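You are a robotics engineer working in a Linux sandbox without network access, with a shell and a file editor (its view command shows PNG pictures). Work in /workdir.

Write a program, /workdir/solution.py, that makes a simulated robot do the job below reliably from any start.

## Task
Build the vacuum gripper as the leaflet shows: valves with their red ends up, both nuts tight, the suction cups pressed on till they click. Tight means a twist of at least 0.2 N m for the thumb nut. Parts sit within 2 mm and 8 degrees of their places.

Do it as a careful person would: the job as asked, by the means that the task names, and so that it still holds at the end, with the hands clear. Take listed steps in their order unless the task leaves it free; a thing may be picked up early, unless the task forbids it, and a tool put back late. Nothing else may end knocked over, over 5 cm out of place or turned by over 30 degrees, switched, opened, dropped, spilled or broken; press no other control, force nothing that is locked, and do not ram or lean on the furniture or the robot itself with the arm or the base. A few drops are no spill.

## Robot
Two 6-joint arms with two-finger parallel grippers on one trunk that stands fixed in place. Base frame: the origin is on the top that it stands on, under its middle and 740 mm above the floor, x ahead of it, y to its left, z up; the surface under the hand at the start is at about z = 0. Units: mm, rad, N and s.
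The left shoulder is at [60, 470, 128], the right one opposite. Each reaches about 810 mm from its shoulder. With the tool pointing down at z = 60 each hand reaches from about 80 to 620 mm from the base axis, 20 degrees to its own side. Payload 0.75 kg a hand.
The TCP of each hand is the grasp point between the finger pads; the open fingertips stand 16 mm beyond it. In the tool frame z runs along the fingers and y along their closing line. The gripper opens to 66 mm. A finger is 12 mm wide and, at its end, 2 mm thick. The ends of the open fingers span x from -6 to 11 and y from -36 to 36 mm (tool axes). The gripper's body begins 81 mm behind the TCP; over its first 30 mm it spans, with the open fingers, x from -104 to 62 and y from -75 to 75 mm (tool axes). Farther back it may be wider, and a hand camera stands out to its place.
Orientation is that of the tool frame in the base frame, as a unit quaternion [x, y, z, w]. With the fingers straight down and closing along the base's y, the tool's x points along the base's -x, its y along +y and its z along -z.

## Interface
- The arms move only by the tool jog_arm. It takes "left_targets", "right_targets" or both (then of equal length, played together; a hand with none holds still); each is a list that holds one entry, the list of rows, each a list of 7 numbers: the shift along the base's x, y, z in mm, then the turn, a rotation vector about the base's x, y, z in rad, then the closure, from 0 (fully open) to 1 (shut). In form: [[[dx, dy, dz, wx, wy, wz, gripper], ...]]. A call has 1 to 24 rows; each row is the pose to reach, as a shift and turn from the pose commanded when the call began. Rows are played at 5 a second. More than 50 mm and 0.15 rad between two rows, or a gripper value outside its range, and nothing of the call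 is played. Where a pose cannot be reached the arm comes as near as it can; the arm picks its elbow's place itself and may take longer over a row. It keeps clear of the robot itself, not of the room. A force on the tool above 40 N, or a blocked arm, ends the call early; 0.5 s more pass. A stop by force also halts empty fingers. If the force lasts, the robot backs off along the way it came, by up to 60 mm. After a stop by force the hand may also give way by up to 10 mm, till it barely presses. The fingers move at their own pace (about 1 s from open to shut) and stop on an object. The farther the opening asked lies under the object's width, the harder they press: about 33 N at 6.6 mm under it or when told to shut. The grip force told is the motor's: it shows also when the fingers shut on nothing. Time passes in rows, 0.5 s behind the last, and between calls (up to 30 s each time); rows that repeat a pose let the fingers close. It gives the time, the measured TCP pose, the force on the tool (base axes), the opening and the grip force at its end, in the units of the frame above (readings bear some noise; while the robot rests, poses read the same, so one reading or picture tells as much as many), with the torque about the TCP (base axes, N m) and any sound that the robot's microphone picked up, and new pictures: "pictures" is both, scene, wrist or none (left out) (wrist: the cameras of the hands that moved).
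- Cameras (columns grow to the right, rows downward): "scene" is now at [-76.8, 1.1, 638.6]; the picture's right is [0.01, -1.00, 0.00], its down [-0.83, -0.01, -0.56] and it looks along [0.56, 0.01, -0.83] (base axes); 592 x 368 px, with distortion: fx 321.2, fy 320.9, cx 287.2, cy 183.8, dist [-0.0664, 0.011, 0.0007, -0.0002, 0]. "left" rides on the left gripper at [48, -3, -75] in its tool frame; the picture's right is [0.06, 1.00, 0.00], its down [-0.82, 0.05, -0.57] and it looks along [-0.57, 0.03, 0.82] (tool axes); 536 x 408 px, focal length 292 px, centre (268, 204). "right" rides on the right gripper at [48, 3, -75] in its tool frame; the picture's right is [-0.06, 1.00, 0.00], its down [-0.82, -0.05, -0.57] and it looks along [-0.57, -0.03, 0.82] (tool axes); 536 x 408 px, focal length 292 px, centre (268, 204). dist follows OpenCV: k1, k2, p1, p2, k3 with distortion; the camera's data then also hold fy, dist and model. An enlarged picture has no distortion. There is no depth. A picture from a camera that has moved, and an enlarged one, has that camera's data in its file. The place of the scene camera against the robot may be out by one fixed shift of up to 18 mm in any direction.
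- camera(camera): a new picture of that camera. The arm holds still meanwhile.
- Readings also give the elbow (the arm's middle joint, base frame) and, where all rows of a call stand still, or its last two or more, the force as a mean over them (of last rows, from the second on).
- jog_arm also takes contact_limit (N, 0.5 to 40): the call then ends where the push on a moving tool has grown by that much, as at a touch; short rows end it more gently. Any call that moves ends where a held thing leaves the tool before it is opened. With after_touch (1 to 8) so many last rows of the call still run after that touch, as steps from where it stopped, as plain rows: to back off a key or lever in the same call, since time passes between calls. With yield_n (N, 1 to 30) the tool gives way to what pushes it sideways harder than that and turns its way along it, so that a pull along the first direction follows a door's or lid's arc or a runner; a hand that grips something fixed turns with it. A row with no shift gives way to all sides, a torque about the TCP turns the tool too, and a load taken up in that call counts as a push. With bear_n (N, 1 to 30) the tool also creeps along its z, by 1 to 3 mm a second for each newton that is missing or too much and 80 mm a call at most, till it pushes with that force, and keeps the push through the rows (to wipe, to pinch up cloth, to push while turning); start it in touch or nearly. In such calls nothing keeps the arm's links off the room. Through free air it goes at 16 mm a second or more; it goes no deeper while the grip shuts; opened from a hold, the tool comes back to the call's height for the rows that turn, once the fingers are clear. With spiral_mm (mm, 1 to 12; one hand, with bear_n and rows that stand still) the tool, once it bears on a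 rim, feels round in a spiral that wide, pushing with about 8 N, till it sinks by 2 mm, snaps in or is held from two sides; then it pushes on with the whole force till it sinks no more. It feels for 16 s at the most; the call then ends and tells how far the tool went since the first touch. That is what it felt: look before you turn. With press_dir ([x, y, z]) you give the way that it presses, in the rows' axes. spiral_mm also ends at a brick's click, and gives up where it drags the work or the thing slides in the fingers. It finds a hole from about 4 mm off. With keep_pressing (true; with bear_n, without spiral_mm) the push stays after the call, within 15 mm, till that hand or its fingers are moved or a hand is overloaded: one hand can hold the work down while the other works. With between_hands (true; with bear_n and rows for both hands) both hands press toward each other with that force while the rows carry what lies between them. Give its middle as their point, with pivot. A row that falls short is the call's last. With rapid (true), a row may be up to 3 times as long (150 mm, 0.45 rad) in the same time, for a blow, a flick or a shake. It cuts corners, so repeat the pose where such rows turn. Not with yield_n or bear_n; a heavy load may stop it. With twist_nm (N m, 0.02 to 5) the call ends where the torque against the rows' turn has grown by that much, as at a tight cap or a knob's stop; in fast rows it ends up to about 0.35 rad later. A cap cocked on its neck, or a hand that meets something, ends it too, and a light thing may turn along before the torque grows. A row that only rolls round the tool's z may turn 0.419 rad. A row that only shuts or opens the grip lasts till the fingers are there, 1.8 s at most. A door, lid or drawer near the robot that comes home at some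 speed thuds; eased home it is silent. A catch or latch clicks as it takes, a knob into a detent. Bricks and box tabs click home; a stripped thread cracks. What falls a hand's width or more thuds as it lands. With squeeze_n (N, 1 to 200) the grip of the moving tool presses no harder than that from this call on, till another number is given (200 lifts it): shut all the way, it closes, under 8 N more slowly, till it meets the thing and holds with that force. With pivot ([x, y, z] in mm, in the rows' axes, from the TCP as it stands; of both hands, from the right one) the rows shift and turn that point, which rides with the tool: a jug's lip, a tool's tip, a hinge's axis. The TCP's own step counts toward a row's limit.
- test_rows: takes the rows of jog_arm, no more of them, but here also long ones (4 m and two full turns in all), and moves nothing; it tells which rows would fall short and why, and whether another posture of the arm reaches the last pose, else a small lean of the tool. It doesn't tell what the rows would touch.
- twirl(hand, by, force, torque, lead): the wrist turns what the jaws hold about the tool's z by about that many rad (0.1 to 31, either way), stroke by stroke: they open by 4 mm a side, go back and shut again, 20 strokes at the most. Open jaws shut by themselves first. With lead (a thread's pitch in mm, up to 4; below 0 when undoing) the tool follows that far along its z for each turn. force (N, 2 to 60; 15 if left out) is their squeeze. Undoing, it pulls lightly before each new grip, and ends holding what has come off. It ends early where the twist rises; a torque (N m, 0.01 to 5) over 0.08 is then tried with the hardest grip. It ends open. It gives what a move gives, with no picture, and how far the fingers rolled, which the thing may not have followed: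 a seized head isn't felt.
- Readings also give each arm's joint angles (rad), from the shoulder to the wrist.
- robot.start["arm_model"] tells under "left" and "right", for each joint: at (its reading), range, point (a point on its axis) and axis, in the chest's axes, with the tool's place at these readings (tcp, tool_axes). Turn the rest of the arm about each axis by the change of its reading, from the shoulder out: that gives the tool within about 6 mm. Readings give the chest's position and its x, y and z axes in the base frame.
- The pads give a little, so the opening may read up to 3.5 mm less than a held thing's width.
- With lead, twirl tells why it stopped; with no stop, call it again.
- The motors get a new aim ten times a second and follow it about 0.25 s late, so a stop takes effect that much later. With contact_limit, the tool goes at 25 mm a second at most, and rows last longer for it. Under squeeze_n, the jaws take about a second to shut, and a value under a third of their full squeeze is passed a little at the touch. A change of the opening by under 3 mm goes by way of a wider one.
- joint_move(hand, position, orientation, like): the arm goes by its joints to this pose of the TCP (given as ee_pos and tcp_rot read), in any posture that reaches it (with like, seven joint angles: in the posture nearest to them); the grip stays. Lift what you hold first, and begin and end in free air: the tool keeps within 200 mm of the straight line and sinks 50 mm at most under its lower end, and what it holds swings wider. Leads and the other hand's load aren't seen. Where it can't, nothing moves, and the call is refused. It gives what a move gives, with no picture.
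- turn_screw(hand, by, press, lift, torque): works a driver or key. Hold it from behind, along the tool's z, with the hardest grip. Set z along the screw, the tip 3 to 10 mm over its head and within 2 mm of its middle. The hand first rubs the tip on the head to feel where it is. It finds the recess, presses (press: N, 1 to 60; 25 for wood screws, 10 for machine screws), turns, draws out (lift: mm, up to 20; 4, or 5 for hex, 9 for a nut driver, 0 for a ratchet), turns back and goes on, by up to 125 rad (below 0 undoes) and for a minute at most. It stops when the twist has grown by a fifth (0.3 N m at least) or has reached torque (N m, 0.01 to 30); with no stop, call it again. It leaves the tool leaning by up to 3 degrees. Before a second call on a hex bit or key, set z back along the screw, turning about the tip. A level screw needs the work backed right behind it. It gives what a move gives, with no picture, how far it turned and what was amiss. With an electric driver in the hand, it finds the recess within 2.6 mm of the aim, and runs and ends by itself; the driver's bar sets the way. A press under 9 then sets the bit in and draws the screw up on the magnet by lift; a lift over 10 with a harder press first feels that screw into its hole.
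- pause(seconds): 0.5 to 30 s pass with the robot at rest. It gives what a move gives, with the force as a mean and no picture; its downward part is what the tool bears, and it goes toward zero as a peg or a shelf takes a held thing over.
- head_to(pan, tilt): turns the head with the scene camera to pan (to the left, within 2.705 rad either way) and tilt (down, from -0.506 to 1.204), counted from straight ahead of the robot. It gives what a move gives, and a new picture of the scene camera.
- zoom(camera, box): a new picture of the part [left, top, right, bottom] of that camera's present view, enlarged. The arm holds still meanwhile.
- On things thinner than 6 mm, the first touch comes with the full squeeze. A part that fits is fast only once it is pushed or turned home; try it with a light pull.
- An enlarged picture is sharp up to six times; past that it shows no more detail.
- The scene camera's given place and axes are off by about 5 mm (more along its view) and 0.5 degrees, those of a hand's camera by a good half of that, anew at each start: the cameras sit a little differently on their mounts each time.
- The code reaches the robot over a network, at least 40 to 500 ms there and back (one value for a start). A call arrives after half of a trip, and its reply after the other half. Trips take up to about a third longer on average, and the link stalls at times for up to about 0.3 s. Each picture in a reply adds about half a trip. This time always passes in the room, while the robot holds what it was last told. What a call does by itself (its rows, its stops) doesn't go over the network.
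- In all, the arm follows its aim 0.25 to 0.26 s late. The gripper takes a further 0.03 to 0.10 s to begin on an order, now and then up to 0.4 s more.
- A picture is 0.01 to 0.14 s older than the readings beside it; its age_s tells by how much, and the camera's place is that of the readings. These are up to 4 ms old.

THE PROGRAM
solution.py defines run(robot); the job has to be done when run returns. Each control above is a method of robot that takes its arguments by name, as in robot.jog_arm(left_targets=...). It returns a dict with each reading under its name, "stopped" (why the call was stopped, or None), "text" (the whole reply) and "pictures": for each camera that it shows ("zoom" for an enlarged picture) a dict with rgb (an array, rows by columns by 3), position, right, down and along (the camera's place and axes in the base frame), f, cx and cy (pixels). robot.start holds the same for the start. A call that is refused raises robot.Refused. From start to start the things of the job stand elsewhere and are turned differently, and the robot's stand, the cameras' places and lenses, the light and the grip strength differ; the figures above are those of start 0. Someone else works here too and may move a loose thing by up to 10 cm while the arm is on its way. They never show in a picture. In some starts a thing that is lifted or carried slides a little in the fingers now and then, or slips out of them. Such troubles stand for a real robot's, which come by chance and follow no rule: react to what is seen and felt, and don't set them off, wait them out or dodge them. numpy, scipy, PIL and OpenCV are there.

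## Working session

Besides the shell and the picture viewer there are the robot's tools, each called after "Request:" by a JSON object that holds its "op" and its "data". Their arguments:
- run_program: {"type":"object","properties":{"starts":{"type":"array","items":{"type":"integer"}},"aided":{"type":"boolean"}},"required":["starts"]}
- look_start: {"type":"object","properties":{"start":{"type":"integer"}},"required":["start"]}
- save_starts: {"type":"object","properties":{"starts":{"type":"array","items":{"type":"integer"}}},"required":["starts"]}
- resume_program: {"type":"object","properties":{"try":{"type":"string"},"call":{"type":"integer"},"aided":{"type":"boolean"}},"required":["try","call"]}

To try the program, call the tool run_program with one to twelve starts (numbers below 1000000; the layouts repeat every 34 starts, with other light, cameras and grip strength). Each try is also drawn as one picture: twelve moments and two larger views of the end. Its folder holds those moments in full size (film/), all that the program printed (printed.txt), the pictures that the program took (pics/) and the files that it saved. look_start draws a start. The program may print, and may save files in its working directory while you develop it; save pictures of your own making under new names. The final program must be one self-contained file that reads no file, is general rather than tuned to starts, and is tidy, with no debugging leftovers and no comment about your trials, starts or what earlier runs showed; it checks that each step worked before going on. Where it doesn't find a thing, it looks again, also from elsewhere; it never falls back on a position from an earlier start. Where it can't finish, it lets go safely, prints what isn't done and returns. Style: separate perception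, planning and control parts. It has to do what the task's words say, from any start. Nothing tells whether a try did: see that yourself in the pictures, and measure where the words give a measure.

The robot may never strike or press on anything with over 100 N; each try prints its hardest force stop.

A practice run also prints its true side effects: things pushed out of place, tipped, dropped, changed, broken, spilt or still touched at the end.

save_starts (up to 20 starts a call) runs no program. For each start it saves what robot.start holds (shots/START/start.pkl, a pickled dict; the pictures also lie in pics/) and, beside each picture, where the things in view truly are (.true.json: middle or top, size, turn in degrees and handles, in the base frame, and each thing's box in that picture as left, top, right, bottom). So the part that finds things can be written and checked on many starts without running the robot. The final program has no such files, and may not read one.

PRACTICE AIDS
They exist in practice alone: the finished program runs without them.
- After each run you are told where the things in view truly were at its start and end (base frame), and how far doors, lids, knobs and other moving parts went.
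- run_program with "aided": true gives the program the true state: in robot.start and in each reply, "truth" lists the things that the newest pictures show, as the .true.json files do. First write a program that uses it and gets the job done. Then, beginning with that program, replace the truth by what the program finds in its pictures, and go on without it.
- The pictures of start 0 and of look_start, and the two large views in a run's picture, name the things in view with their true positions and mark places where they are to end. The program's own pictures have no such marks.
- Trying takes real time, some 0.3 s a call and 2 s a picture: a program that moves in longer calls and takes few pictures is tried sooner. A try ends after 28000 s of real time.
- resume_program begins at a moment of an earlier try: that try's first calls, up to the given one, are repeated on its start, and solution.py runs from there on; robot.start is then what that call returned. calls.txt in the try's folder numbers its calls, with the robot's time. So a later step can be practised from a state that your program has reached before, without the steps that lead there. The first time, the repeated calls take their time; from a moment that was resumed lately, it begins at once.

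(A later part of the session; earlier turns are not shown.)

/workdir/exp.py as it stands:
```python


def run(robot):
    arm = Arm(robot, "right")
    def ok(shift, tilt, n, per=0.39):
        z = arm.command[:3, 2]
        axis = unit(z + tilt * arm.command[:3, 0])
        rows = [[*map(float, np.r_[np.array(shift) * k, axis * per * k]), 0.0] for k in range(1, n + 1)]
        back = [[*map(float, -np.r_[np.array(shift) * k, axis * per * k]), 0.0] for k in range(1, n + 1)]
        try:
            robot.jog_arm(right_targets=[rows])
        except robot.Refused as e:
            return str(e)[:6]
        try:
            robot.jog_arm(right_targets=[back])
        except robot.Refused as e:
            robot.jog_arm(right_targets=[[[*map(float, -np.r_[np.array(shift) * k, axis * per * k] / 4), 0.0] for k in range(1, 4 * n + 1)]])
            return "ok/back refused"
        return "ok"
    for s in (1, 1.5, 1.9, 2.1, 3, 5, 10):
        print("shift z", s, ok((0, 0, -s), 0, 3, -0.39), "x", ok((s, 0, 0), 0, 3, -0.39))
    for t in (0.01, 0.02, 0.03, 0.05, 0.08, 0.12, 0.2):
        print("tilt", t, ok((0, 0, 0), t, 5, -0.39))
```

View /workdir/v/a.png

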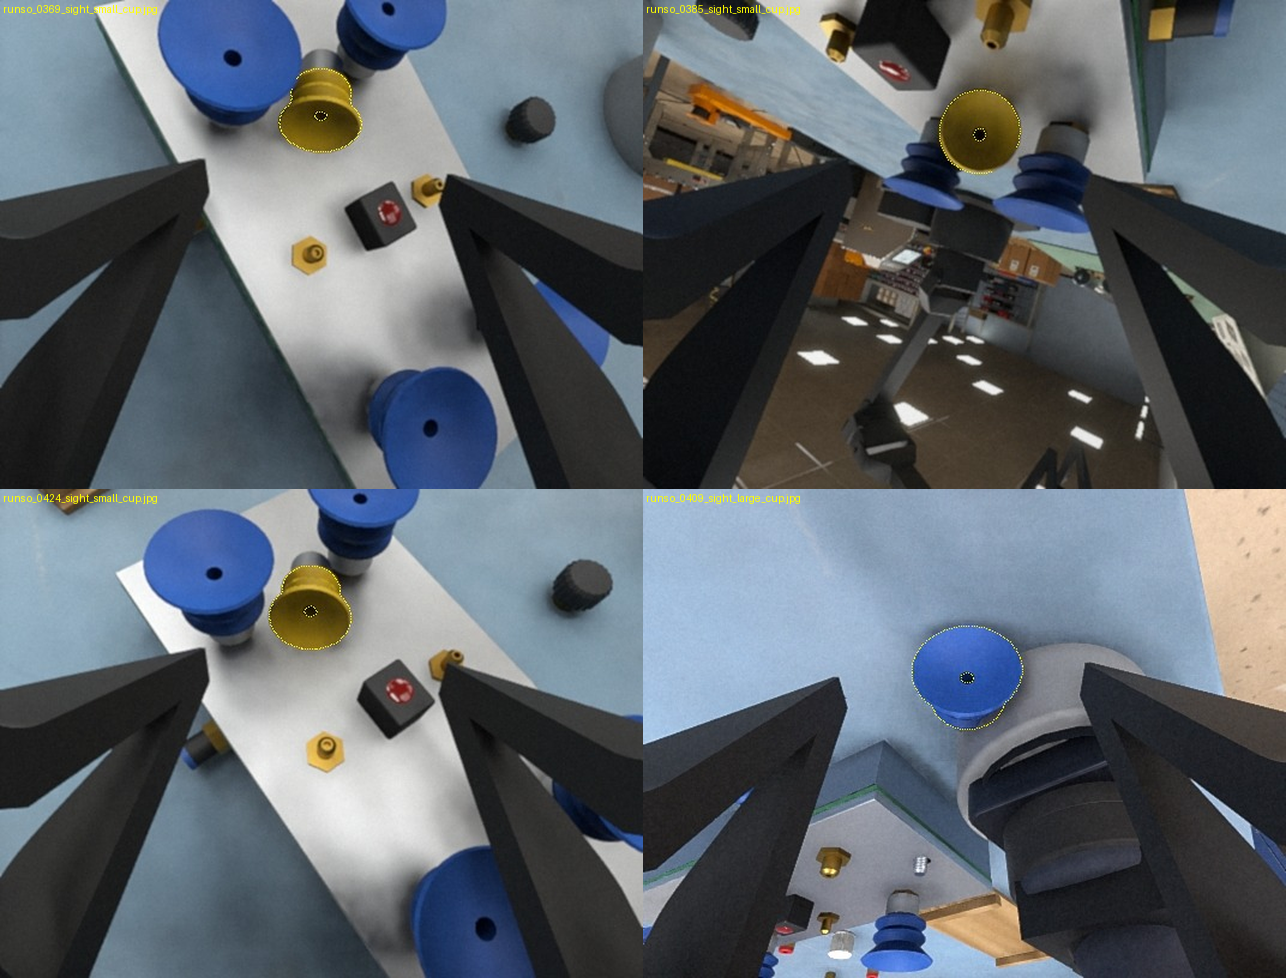

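```bash
cd /workdir; wc -l src/*; cat build.sh
```

```text
   230 src/a_geometry.py
   108 src/b1_robot.py
   167 src/b2_parts.py
   158 src/b3_layout.py
   195 src/c1_vision.py
   537 src/c2_finding.py
    88 src/c3_calibration.py
   456 src/d_planning.py
   415 src/e_control.py
   368 src/f_job.py
  2722 total
#!/bin/bash
# dev build: src + harness + lib + exp.py
cd /workdir; cat src/*.py tools/harness.py ${1:-exp.py} > solution.py; python -m py_compile solution.py
```

```bash
cd /workdir; cat src/a_geometry* src/b1_robot* src/b2_parts* src/b3_layout*
```

```text
"""Builds the vacuum gripper of the leaflet with two arms.

The file has four parts: geometry and part models, perception, planning and control.
Lengths are in mm and angles in rad; a pose is a 4 x 4 matrix.
"""
import copy
import itertools
from dataclasses import dataclass, replace
from functools import cache, cached_property, partial

import cv2
import numpy as np
from scipy.optimize import least_squares, linear_sum_assignment
from scipy.spatial import ConvexHull
from scipy.spatial.transform import Rotation

cv2.setNumThreads(1)

# ======================================================================================
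# Geometry
# ======================================================================================

UP = np.array([0.0, 0.0, 1.0])


def pose_of(position=(0, 0, 0), turn=(0, 0, 0)):
    """Pose from a position and either a rotation vector or a rotation matrix."""
    turn = np.asarray(turn, float)
    pose = np.eye(4)
    pose[:3, :3] = turn if turn.ndim == 2 else cv2.Rodrigues(turn)[0]
    pose[:3, 3] = position
    return pose


def about_z(angle):
    c, s = np.cos(angle), np.sin(angle)
    return np.array([[c, -s, 0], [s, c, 0], [0, 0, 1]])


def about_y(angle):
    c, s = np.cos(angle), np.sin(angle)
    return np.array([[c, 0, s], [0, 1, 0], [-s, 0, c]])


def upright(x, y, z=0.0, yaw=0.0):
    return pose_of((x, y, z), (0, 0, yaw))


def inverse(pose):
    return pose_of(-pose[:3, 3] @ pose[:3, :3], pose[:3, :3].T)


def carry(pose, points):
    return np.asarray(points, float) @ pose[:3, :3].T + pose[:3, 3]


def shifted(pose, shift):
    return pose_of(shift) @ pose


def turn_about(point, turn):
    return pose_of(point, turn) @ pose_of(-np.asarray(point, float))


def turn_vector(matrix):
    return Rotation.from_matrix(matrix[:3, :3]).as_rotvec()


def difference(pose, origin):
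    """Shift and turn, in the common frame, that lead from origin to pose."""
    return np.r_[pose[:3, 3] - origin[:3, 3], turn_vector(pose[:3, :3] @ origin[:3, :3].T)]


def motion_map(pose):
    """Takes a small shift and turn of a body, in its own frame, into the frame of its pose."""
    turn, lever = pose[:3, :3], np.cross(np.eye(3), pose[:3, 3])
    return np.block([[turn, lever @ turn], [np.zeros((3, 3)), turn]])


def yaw_of(pose):
    return float(np.arctan2(pose[1, 0], pose[0, 0]))


def lean_of(pose):
    return float(np.arccos(np.clip(pose[2, 2], -1, 1)))


def levelled(pose, z=0.0):
    return upright(pose[0, 3], pose[1, 3], z, yaw_of(pose))


def between(start, end, share):
    change = share * difference(end, start)
    return pose_of(start[:3, 3] + change[:3], pose_of(turn=change[3:])[:3, :3] @ start[:3, :3])


def wrap(angle, period=2 * np.pi):
    return (angle + period / 2) % period - period / 2


def unit(vectors):
    return vectors / np.maximum(np.linalg.norm(vectors, axis=-1, keepdims=True), 1e-9)


def length(vector):
    return float(np.linalg.norm(vector))


def ring(x, y, z, radius, count=32):
    angle = np.arange(count) * 2 * np.pi / count
    return np.c_[x + radius * np.cos(angle), y + radius * np.sin(angle), np.full(count, z)]


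def rectangle(x, y, z, width, depth):
    corners = ((-1, -1), (1, -1), (1, 1), (-1, 1))
    return np.array([(x + i * width / 2, y + j * depth / 2, z) for i, j in corners])


def block(x, y, width, depth, low, high):
    return np.r_[rectangle(x, y, low, width, depth), rectangle(x, y, high, width, depth)]


def turned(profile, x=0.0, y=0.0, count=32):
    """Corners of a convex body of revolution with the given (radius, height) profile."""
    return np.concatenate([ring(x, y, z, radius, count) for radius, z in profile])


def ahead_of(corners, z):
    """Corners of the piece of a convex body that lies beyond z."""
    front, back = corners[corners[:, 2] > z], corners[corners[:, 2] <= z, None]
    cuts = back + (front - back) * (z - back[..., 2:]) / (front - back)[..., 2:]
    return np.r_[front, cuts.reshape(-1, 3)]


def along_loop(corners, spacing):
    """Evenly spaced points on a closed polygon, and the polygon's direction at each."""
    sides = np.roll(corners, -1, axis=0) - corners
    ends = np.cumsum(np.linalg.norm(sides, axis=1))
    count = max(12, int(ends[-1] / spacing))
    way = (np.arange(count) + 0.5) * ends[-1] / count
    side = np.searchsorted(ends, way)
    direction = unit(sides[side])
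    return corners[side] + sides[side] - direction * (ends[side] - way)[:, None], direction


def surface_points(corners, spacing):
    """Points on the edges and across the faces of a convex body."""
    points = []
    for triangle in ConvexHull(corners).simplices:
        for start, end in itertools.combinations(corners[triangle], 2):
            points.append(np.linspace(start, end, int(length(end - start) / spacing) + 2))
    points = np.concatenate(points)
    return points[np.unique(np.round(points / spacing * 2), axis=0, return_index=True)[1]]


class Solid:
    """A convex body, given by its corners."""

    def __init__(self, corners):
        self.corners = np.asarray(corners, float)
        self.middle = self.corners.mean(axis=0)
        self.radius = np.linalg.norm(self.corners - self.middle, axis=1).max()

    @cached_property
    def planes(self):
        return np.unique(ConvexHull(self.corners).equations.round(4), axis=0)

    def hides(self, points, eye, margin):
        """Which points the body, grown by the margin, hides from the eye."""
        sight = unit(points - eye)
        hidden = np.linalg.norm(np.cross(sight, self.middle - eye), axis=1) < self.radius + 1
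        start = points[hidden] @ self.planes[:, :3].T + self.planes[:, 3] - margin
        rate = (eye - points[hidden]) @ self.planes[:, :3].T
        crossing = -start / np.where(abs(rate) < 1e-9, 1e-9, rate)
        enter = np.where(rate < -1e-9, crossing, 0).max(axis=1)
        leave = np.where(rate < -1e-9, 1, crossing).min(axis=1)
        hidden[hidden] = np.maximum(enter, 0) < np.minimum(leave, 1)
        return hidden


class Shape:
    """A body as a camera sees it.

    Its contour is the joint outline of the convex `solids` and the closed edges in `loops`.
    The convex `bulk` gives no contour, but hides what lies behind it. `holes` are the edges
    of dark holes that show from above.
    """

    def __init__(self, solids=(), loops=(), bulk=(), holes=(), spacing=1.0):
        self.outlined = [Solid(corners) for corners in solids]
        self.solids = self.outlined + [Solid(corners) for corners in bulk]
        self.spacing = spacing
        self.edges = [along_loop(loop, spacing) for loop in loops]
        self.holes = [along_loop(loop, spacing) for loop in holes]
        self.corners = np.concatenate([solid.corners for solid in self.solids])

    @cached_property
    def skin(self):
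        """Points on the convex hull of the whole."""
        return surface_points(self.corners, 8.0 if np.ptp(self.corners) < 100 else 14.0)

    def among(self, bodies):
        """The same shape, partly hidden by convex bodies with the given corners."""
        shape = copy.copy(self)
        shape.solids = self.solids + [Solid(corners) for corners in bodies]
        return shape

    def contour(self, view):
        """Points and directions of the contour, if the body has the pose `view` in the
        camera's frame. An outline runs clockwise in the picture."""
        eye = inverse(view)[:3, 3]
        pieces = self.edges + [self._outline(solid, view, eye) for solid in self.outlined]
        points, tangents = (np.concatenate(column) for column in zip(*pieces))
        seen = carry(view, points)[:, 2] > 10
        for solid in self.solids:
            seen &= ~solid.hides(points, eye, -0.3)
        pieces = [(points[seen], tangents[seen])]
        pieces += [hole for hole in self.holes if unit(eye - hole[0][0])[2] > 0.5]
        return tuple(np.concatenate(column) for column in zip(*pieces))

    def _outline(self, solid, view, eye):
        local = carry(view, solid.corners)
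        flat = (1000 * local[:, :2] / np.maximum(local[:, 2:], 1)).astype(np.float32)
        hull = cv2.convexHull(flat, returnPoints=False)[:, 0]
        points, tangents = along_loop(solid.corners[hull], self.spacing)
        free = np.ones(len(points), bool)
        for other in self.outlined:
            if other is not solid and length(other.middle - solid.middle) < 25:
                free &= ~other.hides(2 * points - eye, eye, 0.1)
        return points[free], tangents[free]


# ======================================================================================
# Models of the robot and of the parts
# ======================================================================================

JOINTS = [0, 1, 3, 4, 5, 6]


class Kinematics:
    """An arm of waist, shoulder, elbow and a three-axis wrist, as its motors read it.
    With all joints at zero it points straight up; the rolls count anticlockwise."""

    def __init__(self, model, tcp):
        points = np.array(model["point"], float)[JOINTS] + tcp - model["tcp"]
        axes = np.array(model["axis"], float)[JOINTS]
        self.shoulder, elbow, wrist = points[1], points[2], points[4]
        self.upper, self.fore = length(elbow - self.shoulder), length(wrist - elbow)
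        self.hand = length(tcp - wrist)
        self.signs = np.sign([axes[0, 2], 1, 1, axes[3] @ (wrist - elbow), 1,
                              axes[5] @ (tcp - wrist)])
        self.limits = np.sort(np.array(model["range"])[JOINTS] * self.signs[:, None])
        joints = self.from_reading(model["at"])
        upper = about_z(-joints[0]) @ (elbow - self.shoulder)
        self.bend = np.arctan2(upper[0], upper[2]) - joints[1]

    def from_reading(self, reading):
        return np.array(reading, float)[JOINTS] * self.signs

    def links(self, joints):
        """The tool's pose, and each joint's axis and a point on it."""
        waist = about_z(joints[0])
        elbow = self.shoulder + self.upper * waist @ about_y(joints[1] + self.bend)[:, 2]
        forearm = waist @ about_y(joints[1] + joints[2]) @ about_z(joints[3])
        wrist = elbow + self.fore * forearm[:, 2]
        hand = forearm @ about_y(joints[4]) @ about_z(joints[5])
        axes = np.array([UP, waist[:, 1], waist[:, 1], forearm[:, 2], forearm[:, 1], hand[:, 2]])
        points = np.array([self.shoulder, self.shoulder, elbow, wrist, wrist, wrist])
        return pose_of(wrist + self.hand * hand[:, 2], hand), axes, points

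    def forward(self, joints):
        return self.links(joints)[0]

    def jacobian(self, joints):
        pose, axes, points = self.links(joints)
        return np.r_[np.cross(axes, pose[:3, 3] - points).T, axes.T]

    def weight_torques(self, joints):
        """What the arm's own weight puts on each joint, in N m."""
        pose, axes, points = self.links(joints)
        masses = ((0.4 * points[1] + 0.6 * points[2], 0.8, 2),
                  (0.5 * points[2] + 0.5 * points[4], 0.7, 4),
                  (0.5 * points[4] + 0.5 * pose[:3, 3] - 8 * pose[:3, 0], 0.9, 6))
        levers = sum(mass * (place - points) * (np.arange(6) < borne_by)[:, None]
                     for place, mass, borne_by in masses)
        return 9.81e-3 * (axes[:, 1] * levers[:, 0] - axes[:, 0] * levers[:, 1])

    def solve(self, pose):
        """The joints for a pose, with the elbow up and the wrist bent down; None if too far."""
        reach = pose[:3, 3] - self.hand * pose[:3, 2] - self.shoulder
        cosine = (reach @ reach - self.upper ** 2 - self.fore ** 2) / (2 * self.upper * self.fore)
        if abs(cosine) > 1:
            return None
        fold = np.arccos(cosine)
        waist = np.arctan2(reach[1], reach[0])
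        rise = np.arctan2(np.hypot(*reach[:2]), reach[2]) - np.arctan2(
            self.fore * np.sin(fold), self.upper + self.fore * cosine)
        rest = (about_z(waist) @ about_y(rise + fold)).T @ pose[:3, :3]
        return np.array([waist, rise - self.bend, fold + self.bend,
                         np.arctan2(rest[1, 2], rest[0, 2]), np.arccos(np.clip(rest[2, 2], -1, 1)),
                         np.arctan2(rest[2, 1], -rest[2, 0])])


FINGERTIP = 16.0
PAD_MIDDLE = 2.5        # along the tool's x
FULL_OPENING = 66.0


def finger_corners(side, opening, sections):
    """Corners of a finger from (z, x from, x to, inner y, outer y) sections, in tool axes."""
    return np.array([(x, side * (opening / 2 + y), z) for z, *span in sections
                     for x in span[:2] for y in span[2:]])


def finger_ends(opening):
    sections = ((FINGERTIP, -1.7, 8.3, 0, 1.8), (-30, -18.7, 15.3, 4.8, 27.2))
    return [finger_corners(side, opening, sections) for side in (-1, 1)]


def whole_fingers(opening):
    ends = (FINGERTIP, -1.7, 8.3, 0, 1.8), (-30, -18.7, 15.3, 0, 27.2)
    roots = ends[1], (-45, -25, 22, 0, 50), (-81, -38, 23, 0, 50)
    return [finger_corners(side, opening, sections) for side in (-1, 1) for sections in (ends, roots)]


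HAND_BODY = (block(-5, 0, 66, 150, -111, -81), block(-66, 0, 76, 50, -111, -81),
             block(-95, 0, 90, 50, -180, -100), block(0, 0, 90, 90, -200, -111),
             block(45, 0, 34, 34, -111, -72))


def trunk_shape(shoulders):
    """The post that bears the head, and the feet of the arms."""
    bulk = [turned([(49, 0), (49, 45)], count=12), turned([(42, 45), (31, 105)], count=12),
            np.r_[ring(0, 0, 105, 19, 12), ring(-105, 0, 500, 19, 12)]]
    for x, y, _ in shoulders:
        bulk += [turned([(114, 0), (114, 15)], x, y, 16), turned([(70, 0), (70, 170)], x, y, 12),
                 block(x - 130, y, 150, 130, 0, 80)]
    return Shape(bulk=bulk)


# A part's frame has its origin in the middle of its underside. The housing's x points from the
# filter's pocket to the ejector's, and its y to the air fitting.
LENGTH, WIDTH = 240.0, 120.0
RIM_LEVEL, FLOOR_LEVEL, POCKET_LEVEL, STUD_LEVEL = 30.0, 16.0, 6.0, 47.0
GASKET_THICKNESS, PLATE_THICKNESS, STAND_HEIGHT = 3.0, 6.0, 14.0
CORNER_PORTS = [(x, y) for x in (-68, 68) for y in (-32, 32)]
MIDDLE_PORTS = [(0, -32), (0, 32)]
PORTS = CORNER_PORTS + MIDDLE_PORTS
STUDS = [(-105, 0), (105, 0)]
FILTER_POCKET, EJECTOR_POCKET = (-38, 0), (38, 0)
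AIR_FITTING = block(38, 70, 16, 20, 6, 24)


def housing_shape():
    loops = [rectangle(0, 0, z, LENGTH, WIDTH) for z in (0, RIM_LEVEL)]
    loops += [rectangle(0, 0, z, 182.2, 104.2) for z in (FLOOR_LEVEL, RIM_LEVEL)]
    loops += [ring(*port, FLOOR_LEVEL, 8.0) for port in PORTS]
    loops += [ring(*FILTER_POCKET, FLOOR_LEVEL, 13.05),
              rectangle(*EJECTOR_POCKET, FLOOR_LEVEL, 19.3, 33.2)]
    bulk = [block(0, 0, LENGTH, WIDTH, 0, FLOOR_LEVEL), AIR_FITTING]
    bulk += [block(x, 0, 28.9, WIDTH, 0, RIM_LEVEL) for x in (-105.55, 105.55)]
    bulk += [block(0, y, LENGTH, 7.9, 0, RIM_LEVEL) for y in (-56.05, 56.05)]
    bulk += [turned([(4, RIM_LEVEL), (4, STUD_LEVEL)], *stud, 12) for stud in STUDS]
    return Shape(loops=loops, bulk=bulk, spacing=3.0)


def gasket_shape():
    top = GASKET_THICKNESS
    loops = [rectangle(0, 0, top, LENGTH, WIDTH)] + [ring(*port, top, 9.0) for port in PORTS]
    loops += [ring(*stud, top, 4.75) for stud in STUDS]
    loops += [rectangle(x, 0, top, 46, 36) for x in (-33, 33)]
    bulk = [block(0, y, LENGTH, 42, 0, top) for y in (-39, 39)]
    bulk += [block(x, 0, width, 36, 0, top) for x, width in ((-88, 64), (0, 20), (88, 64))]
    return Shape(loops=loops, bulk=bulk, spacing=3.0)


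def plate_shape():
    top = PLATE_THICKNESS
    solids = [np.r_[block(0, 0, 20.5, 16.5, top, top + 18),
                    block(0, 0, 22, 16.5, top + 0.7, top + 17.3),
                    block(0, 0, 20.5, 18, top + 0.7, top + 17.3)]]
    for ports, base, radius in ((CORNER_PORTS, 9.5, 5.1), (MIDDLE_PORTS, 8.0, 3.5)):
        hexagon = turned([(base, top), (base, top + 3)], count=6)[:, [1, 0, 2]]
        nipple = [(radius, top + 3), (radius, top + 10.4), (radius - 1.8, top + 12.2)]
        for x, y in ports:
            solids += [hexagon + (x, y, 0), turned(nipple, x, y, 12)]
    loops = [rectangle(0, 0, top, LENGTH, WIDTH)] + [ring(*stud, top, 4.8) for stud in STUDS]
    return Shape(solids, loops, [block(0, 0, LENGTH, WIDTH, 0, top)], spacing=3.0)


def stand_shape():
    """The board with two rails on which the gasket and the plate are laid out."""
    bulk = [block(0, 0, 200, 100, 0, 3)] + [block(x, 0, 10, 100, 3, STAND_HEIGHT) for x in (-88, 88)]
    return Shape(loops=[corners[4:] for corners in bulk], bulk=bulk, spacing=3.0)


def cup_shape(lip, bellows, collar, height, folds, hollow):
    solids = [turned([(collar, height - 10), (lip, height - 1), (lip - 1, height)])]
    solids += [turned([(bellows - 3, z - 2.5), (bellows, z - 0.5), (bellows, z + 0.5),
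                       (bellows - 3, z + 2.5)]) for z in folds]
    return Shape(solids, bulk=[turned([(collar, 0), (collar, folds[0] - 2.5)], count=16)],
                 holes=[ring(0, 0, height - hollow, 2.45)])


def ejector_shape():
    body = np.r_[rectangle(0, 0, 0, 15.4, 29.4), block(0, 0, 18, 32, 1.3, 22)]
    return Shape([body], holes=[ring(0, y, 22, 4.2) for y in (-8.3, 8.3)])


def valve_shape():
    body = turned([(6, 0), (7.5, 1.4), (7.5, 21.6), (7.1, 22)])
    return Shape([body], holes=[ring(0, 0, 22, 2.55)])


def discs(radius, low, high, ys=(0,)):
    return Shape([turned([(radius, low), (radius, high)], 0, y, 16) for y in ys])


@dataclass
class Marker:
    """An end of a part that has a colour of its own, and the body that hides it from behind."""
    colour: str
    shape: Shape
    body: Shape

    def is_behind(self, eye):
        marker, body = (abs(eye[2] - shape.corners[:, 2].mean()) for shape in (self.shape, self.body))
        return body < marker


@dataclass(eq=False)
class Kind:
    """A kind of part, how it looks and how it is held."""
    name: str
    shape: Shape
    height: float
    colour: str = None
    marker: Marker = None
    tint: tuple = None          # weights of red, green and blue that set it off from the bench
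    grain: float = 0.4          # how far its edges stray from the model, in pixels
    widths: tuple = ()          # between the fingers, closing along its x and along its y
    grip_depth: float = 10.0    # how far the fingertips reach below its top
    squeeze: float = 200.0      # N
    lying: float = np.pi / 2    # how far it leans when it lies on its side
    waist: float = None         # the height at which it is taken when it lies
    collar: float = None        # the width of its foot, if that is narrower
    is_round: bool = True
    is_reversible: bool = False     # the same either way up
    has_thin_rim: bool = False  # held by it, it can tip toward a finger

    @property
    def rests(self):
        """How far it can lean when it is left to itself."""
        return (0, self.lying, np.pi)[:3 - self.is_reversible]


WARM, COLD, DARK = (0.5, 0, -0.5), (-0.5, 0, 0.5), (-0.33, -0.33, -0.33)
HOUSING = Kind("housing", housing_shape(), RIM_LEVEL, is_round=False)
STAND = Kind("stand", stand_shape(), STAND_HEIGHT, "wood", is_round=False)
GASKET = Kind("gasket", gasket_shape(), GASKET_THICKNESS, "green", widths=(20,), grip_depth=9,
              squeeze=15, is_round=False, has_thin_rim=True)
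PLATE = Kind("cup plate", plate_shape(), 24, "yellow", widths=(22, 18), grip_depth=14,
             is_round=False)
EJECTOR = Kind("ejector", ejector_shape(), 22, "orange",
               Marker("dark", discs(4.2, 21.5, 22, (-8.3, 8.3)), ejector_shape()),
               WARM, widths=(18, 32), waist=13, is_round=False)
FILTER = Kind("filter", Shape([turned([(10.9, 0), (12.4, 1.5), (12.4, 20.5), (10.9, 22)])]), 22,
              "pale", tint=(1, 0, -0.8), widths=(24.8,), waist=11, is_reversible=True)
VALVE = Kind("valve", valve_shape(), 22, "reddish, brass, olive",
             Marker("red", discs(7.5, 18.5, 22), discs(7.5, 0, 18.5)), WARM, widths=(15,), waist=13)
NUT = Kind("thumb nut", Shape([turned([(12.5, 8), (13.5, 9), (13.5, 18.5), (12, 20)]),
                               turned([(8.5, 0), (8.5, 8)], count=16)]),
           20, "black", Marker("brass", discs(8.5, 0, 8), discs(13.5, 8, 20)), DARK, grain=1.5,
           widths=(27,), grip_depth=12, waist=13)
LARGE_CUP = Kind("large cup", cup_shape(20.9, 15.9, 10, 36, (15.5, 23.5), 7.5), 36, "blue",
                 tint=COLD, widths=(41.8,), grip_depth=6.5, lying=1.3, waist=35, collar=20,
                 has_thin_rim=True)
SMALL_CUP = Kind("small cup", cup_shape(15.8, 12, 8, 32, (15, 21.6), 6), 32, "yellow",
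                 tint=WARM, widths=(31.6,), grip_depth=6.5, lying=1.33, waist=31, collar=16,
                 has_thin_rim=True)
CUPS = (LARGE_CUP, SMALL_CUP)
SMALL_KINDS = (*CUPS, EJECTOR, NUT, FILTER, VALVE)      # the easiest to tell apart first


@dataclass(eq=False)
class Seat:
    """A part's place in the housing's frame. It first meets the assembly `entry` above that."""
    kind: Kind
    pose: np.ndarray
    entry: float


PLATE_LEVEL = RIM_LEVEL + GASKET_THICKNESS
PLATE_TOP = PLATE_LEVEL + PLATE_THICKNESS

# The seats in the order of the leaflet's steps.
SEATS = [Seat(kind, upright(x, y, z), entry) for kind, places, z, entry in (
    (EJECTOR, [EJECTOR_POCKET], POCKET_LEVEL, FLOOR_LEVEL - POCKET_LEVEL),
    (FILTER, [FILTER_POCKET], POCKET_LEVEL, FLOOR_LEVEL - POCKET_LEVEL),
    (VALVE, PORTS, POCKET_LEVEL, FLOOR_LEVEL - POCKET_LEVEL),
    (GASKET, [(0, 0)], RIM_LEVEL, STUD_LEVEL - RIM_LEVEL),
    (PLATE, [(0, 0)], PLATE_LEVEL, STUD_LEVEL - PLATE_LEVEL),
    (NUT, STUDS, PLATE_TOP, STUD_LEVEL - PLATE_TOP),
    (LARGE_CUP, CORNER_PORTS, PLATE_TOP + 3, 9.0),
    (SMALL_CUP, MIDDLE_PORTS, PLATE_TOP + 3, 9.0)) for x, y in places]


@dataclass(eq=False)
class Part:
    """A part, where it was last seen and how surely."""
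    kind: Kind
    pose: np.ndarray
    score: float = 1.0
    seen_closely: bool = False

    @property
    def middle(self):
        return carry(self.pose, (0, 0, self.kind.height / 2))

    @property
    def foot(self):
        """The height of its lowest point."""
        return carry(self.pose, self.kind.shape.corners)[:, 2].min()

    @property
    def rest(self):
        lean = lean_of(self.pose)
        return "upright" if lean < 0.7 else "lying" if lean < 2.3 else "upside down"

    @property
    def is_level(self):
        return abs(self.pose[2, 2]) > 0.99

    @property
    def is_astray(self):
        """Whether it does anything but stand on the bench, or a large one on its stand."""
        return lean_of(self.pose) > 0.15 or self.pose[2, 3] > (5 if self.kind in SMALL_KINDS else 22)

    def is_near(self, other):
        return self.kind is other.kind and length((self.middle - other.middle)[:2]) < 12


COLLISION = 100.0   # the cost of touching something


class Obstacles:
    """The bodies that a hand has to keep off, or may graze by `leeway`."""
    ENOUGH = 20.0

    def __init__(self, shapes, parts, leeway=0.0):
        self.leeway = leeway
        placed = [(solid, np.eye(4)) for shape in shapes for solid in shape.solids]
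        placed += [(solid, part.pose) for part in parts for solid in part.kind.shape.solids]
        self.planes = [solid.planes @ inverse(pose) for solid, pose in placed]
        corners = [carry(pose, solid.corners) for solid, pose in placed]
        self.low = np.reshape([body.min(axis=0) for body in corners], (-1, 3)) - self.ENOUGH
        self.high = np.reshape([body.max(axis=0) for body in corners], (-1, 3)) + self.ENOUGH

    def gaps(self, points):
        """How far the points stay from the bench and from each body that is near."""
        points = np.ascontiguousarray(points.T)
        gaps = [points[2].min() + 0.5]
        overlaps = (self.low < points.max(axis=1)) & (self.high > points.min(axis=1))
        for index in np.flatnonzero(overlaps.all(axis=1)):
            inside = (points > self.low[index, :, None]) & (points < self.high[index, :, None])
            near, planes = points[:, inside.all(axis=0)], self.planes[index]
            if near.size:
                gaps.append((planes[:, :3] @ near + planes[:, 3:]).max(axis=0).min())
        return np.minimum(gaps, self.ENOUGH)

    def crowding(self, points):
        gaps = self.gaps(points)
        return float(0.03 * (self.ENOUGH - gaps).sum() + 0.6 * np.maximum(6 - gaps, 0).sum()
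                     + COLLISION * (gaps[0] < 0.3 or gaps.min() < 0.3 - self.leeway))

    def distances(self, points):
        """Signed distance of each point from the bodies; a little short beside their edges."""
        return np.min([(points @ planes[:, :3].T + planes[:, 3]).max(axis=1)
                       for planes in self.planes], axis=0)


class Relief:
    """The height of what stands on each square millimetre of the bench. Of bodies that overlap,
    the last counts."""
    CORNER, SIZE = np.array([-200, -800]), np.array([1100, 1600])

    def __init__(self, bodies):
        self.heights = np.zeros(self.SIZE[::-1], np.float32)
        for corners in bodies:
            outline = cv2.convexHull(np.round(corners[:, :2] - self.CORNER).astype(np.int32))
            cv2.fillConvexPoly(self.heights, outline, float(corners[:, 2].max()))

    def supports(self, points):
        """How far each set of points would have to rise to rest on top."""
        index = np.round(points[..., :2] - self.CORNER).astype(int).clip(0, self.SIZE - 1)
        return (self.heights[index[..., 1], index[..., 0]] - points[..., 2]).max(axis=-1)


class Layout:
    """What is known to be where."""

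    def __init__(self, trunk):
        self.trunk = trunk
        self.furniture, self.stands, self.loose = [], [], []
        self.assembly = None    # the housing's pose
        self.filled = []        # the seats that hold their parts
        self.failed_grips = []  # the tool's poses at which a part couldn't be taken
        self.leeway = 0.0       # granted to the hands where a part is hemmed in

    @property
    def built(self):
        if self.assembly is None:
            return []
        return [Part(HOUSING, self.assembly)] + [Part(seat.kind, self.assembly @ seat.pose)
                                                 for seat in self.filled]

    @property
    def large_parts(self):
        return [part for part in self.loose + self.built if part.kind not in SMALL_KINDS]

    @property
    def top(self):
        """The uppermost of housing, gasket and plate in the assembly, as a seat."""
        layers = [seat for seat in self.filled if seat.kind not in SMALL_KINDS]
        return layers[-1] if layers else Seat(HOUSING, np.eye(4), 0.0)

    @property
    def exposed(self):
        """The small parts that show on top of the assembly."""
        seats = itertools.takewhile(lambda seat: seat.kind in SMALL_KINDS, reversed(self.filled))
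        return [Part(seat.kind, self.assembly @ seat.pose) for seat in seats]

    @property
    def due(self):
        """The kind of part that the leaflet asks for next."""
        return next((seat.kind for seat in self.open_seats()), None)

    def open_seats(self, kind=None):
        return [seat for seat in SEATS if seat not in self.filled and kind in (None, seat.kind)]

    def bears(self, part):
        """Whether a part rests on the assembly."""
        return (abs(carry(inverse(self.assembly), part.middle)[:2]) < (LENGTH / 2, WIDTH / 2)).all()

    def obstacles(self, but=None):
        stands = self.stands if but is None or but.kind in SMALL_KINDS else []
        return Obstacles([self.trunk] + self.furniture + stands,
                         [part for part in self.loose + self.built
                          if but is None or not part.is_near(but)], self.leeway)

    def bodies(self, but=()):
        """The corners of the convex bodies that a small part can rest on or hide behind."""
        return [solid.corners for stand in self.stands for solid in stand.solids] + [
            carry(part.pose, solid.corners) for part in self.large_parts + self.exposed
            for solid in part.kind.shape.solids if part.kind not in but]

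    def reliefs(self):
        """What a small part can rest on. It may lie under the rims of cups, or on top of them."""
        pockets = [carry(self.assembly @ seat.pose, seat.kind.shape.corners * (1.2, 1.2, 0))
                   for seat in self.open_seats() if seat.pose[2, 3] < FLOOR_LEVEL]
        has_cups = any(seat.kind in CUPS for seat in self.filled)
        return [Relief(sorted(self.bodies(but), key=lambda corners: corners[:, 2].max()) + pockets)
                for but in (CUPS, ())[:1 + has_cups]]
```

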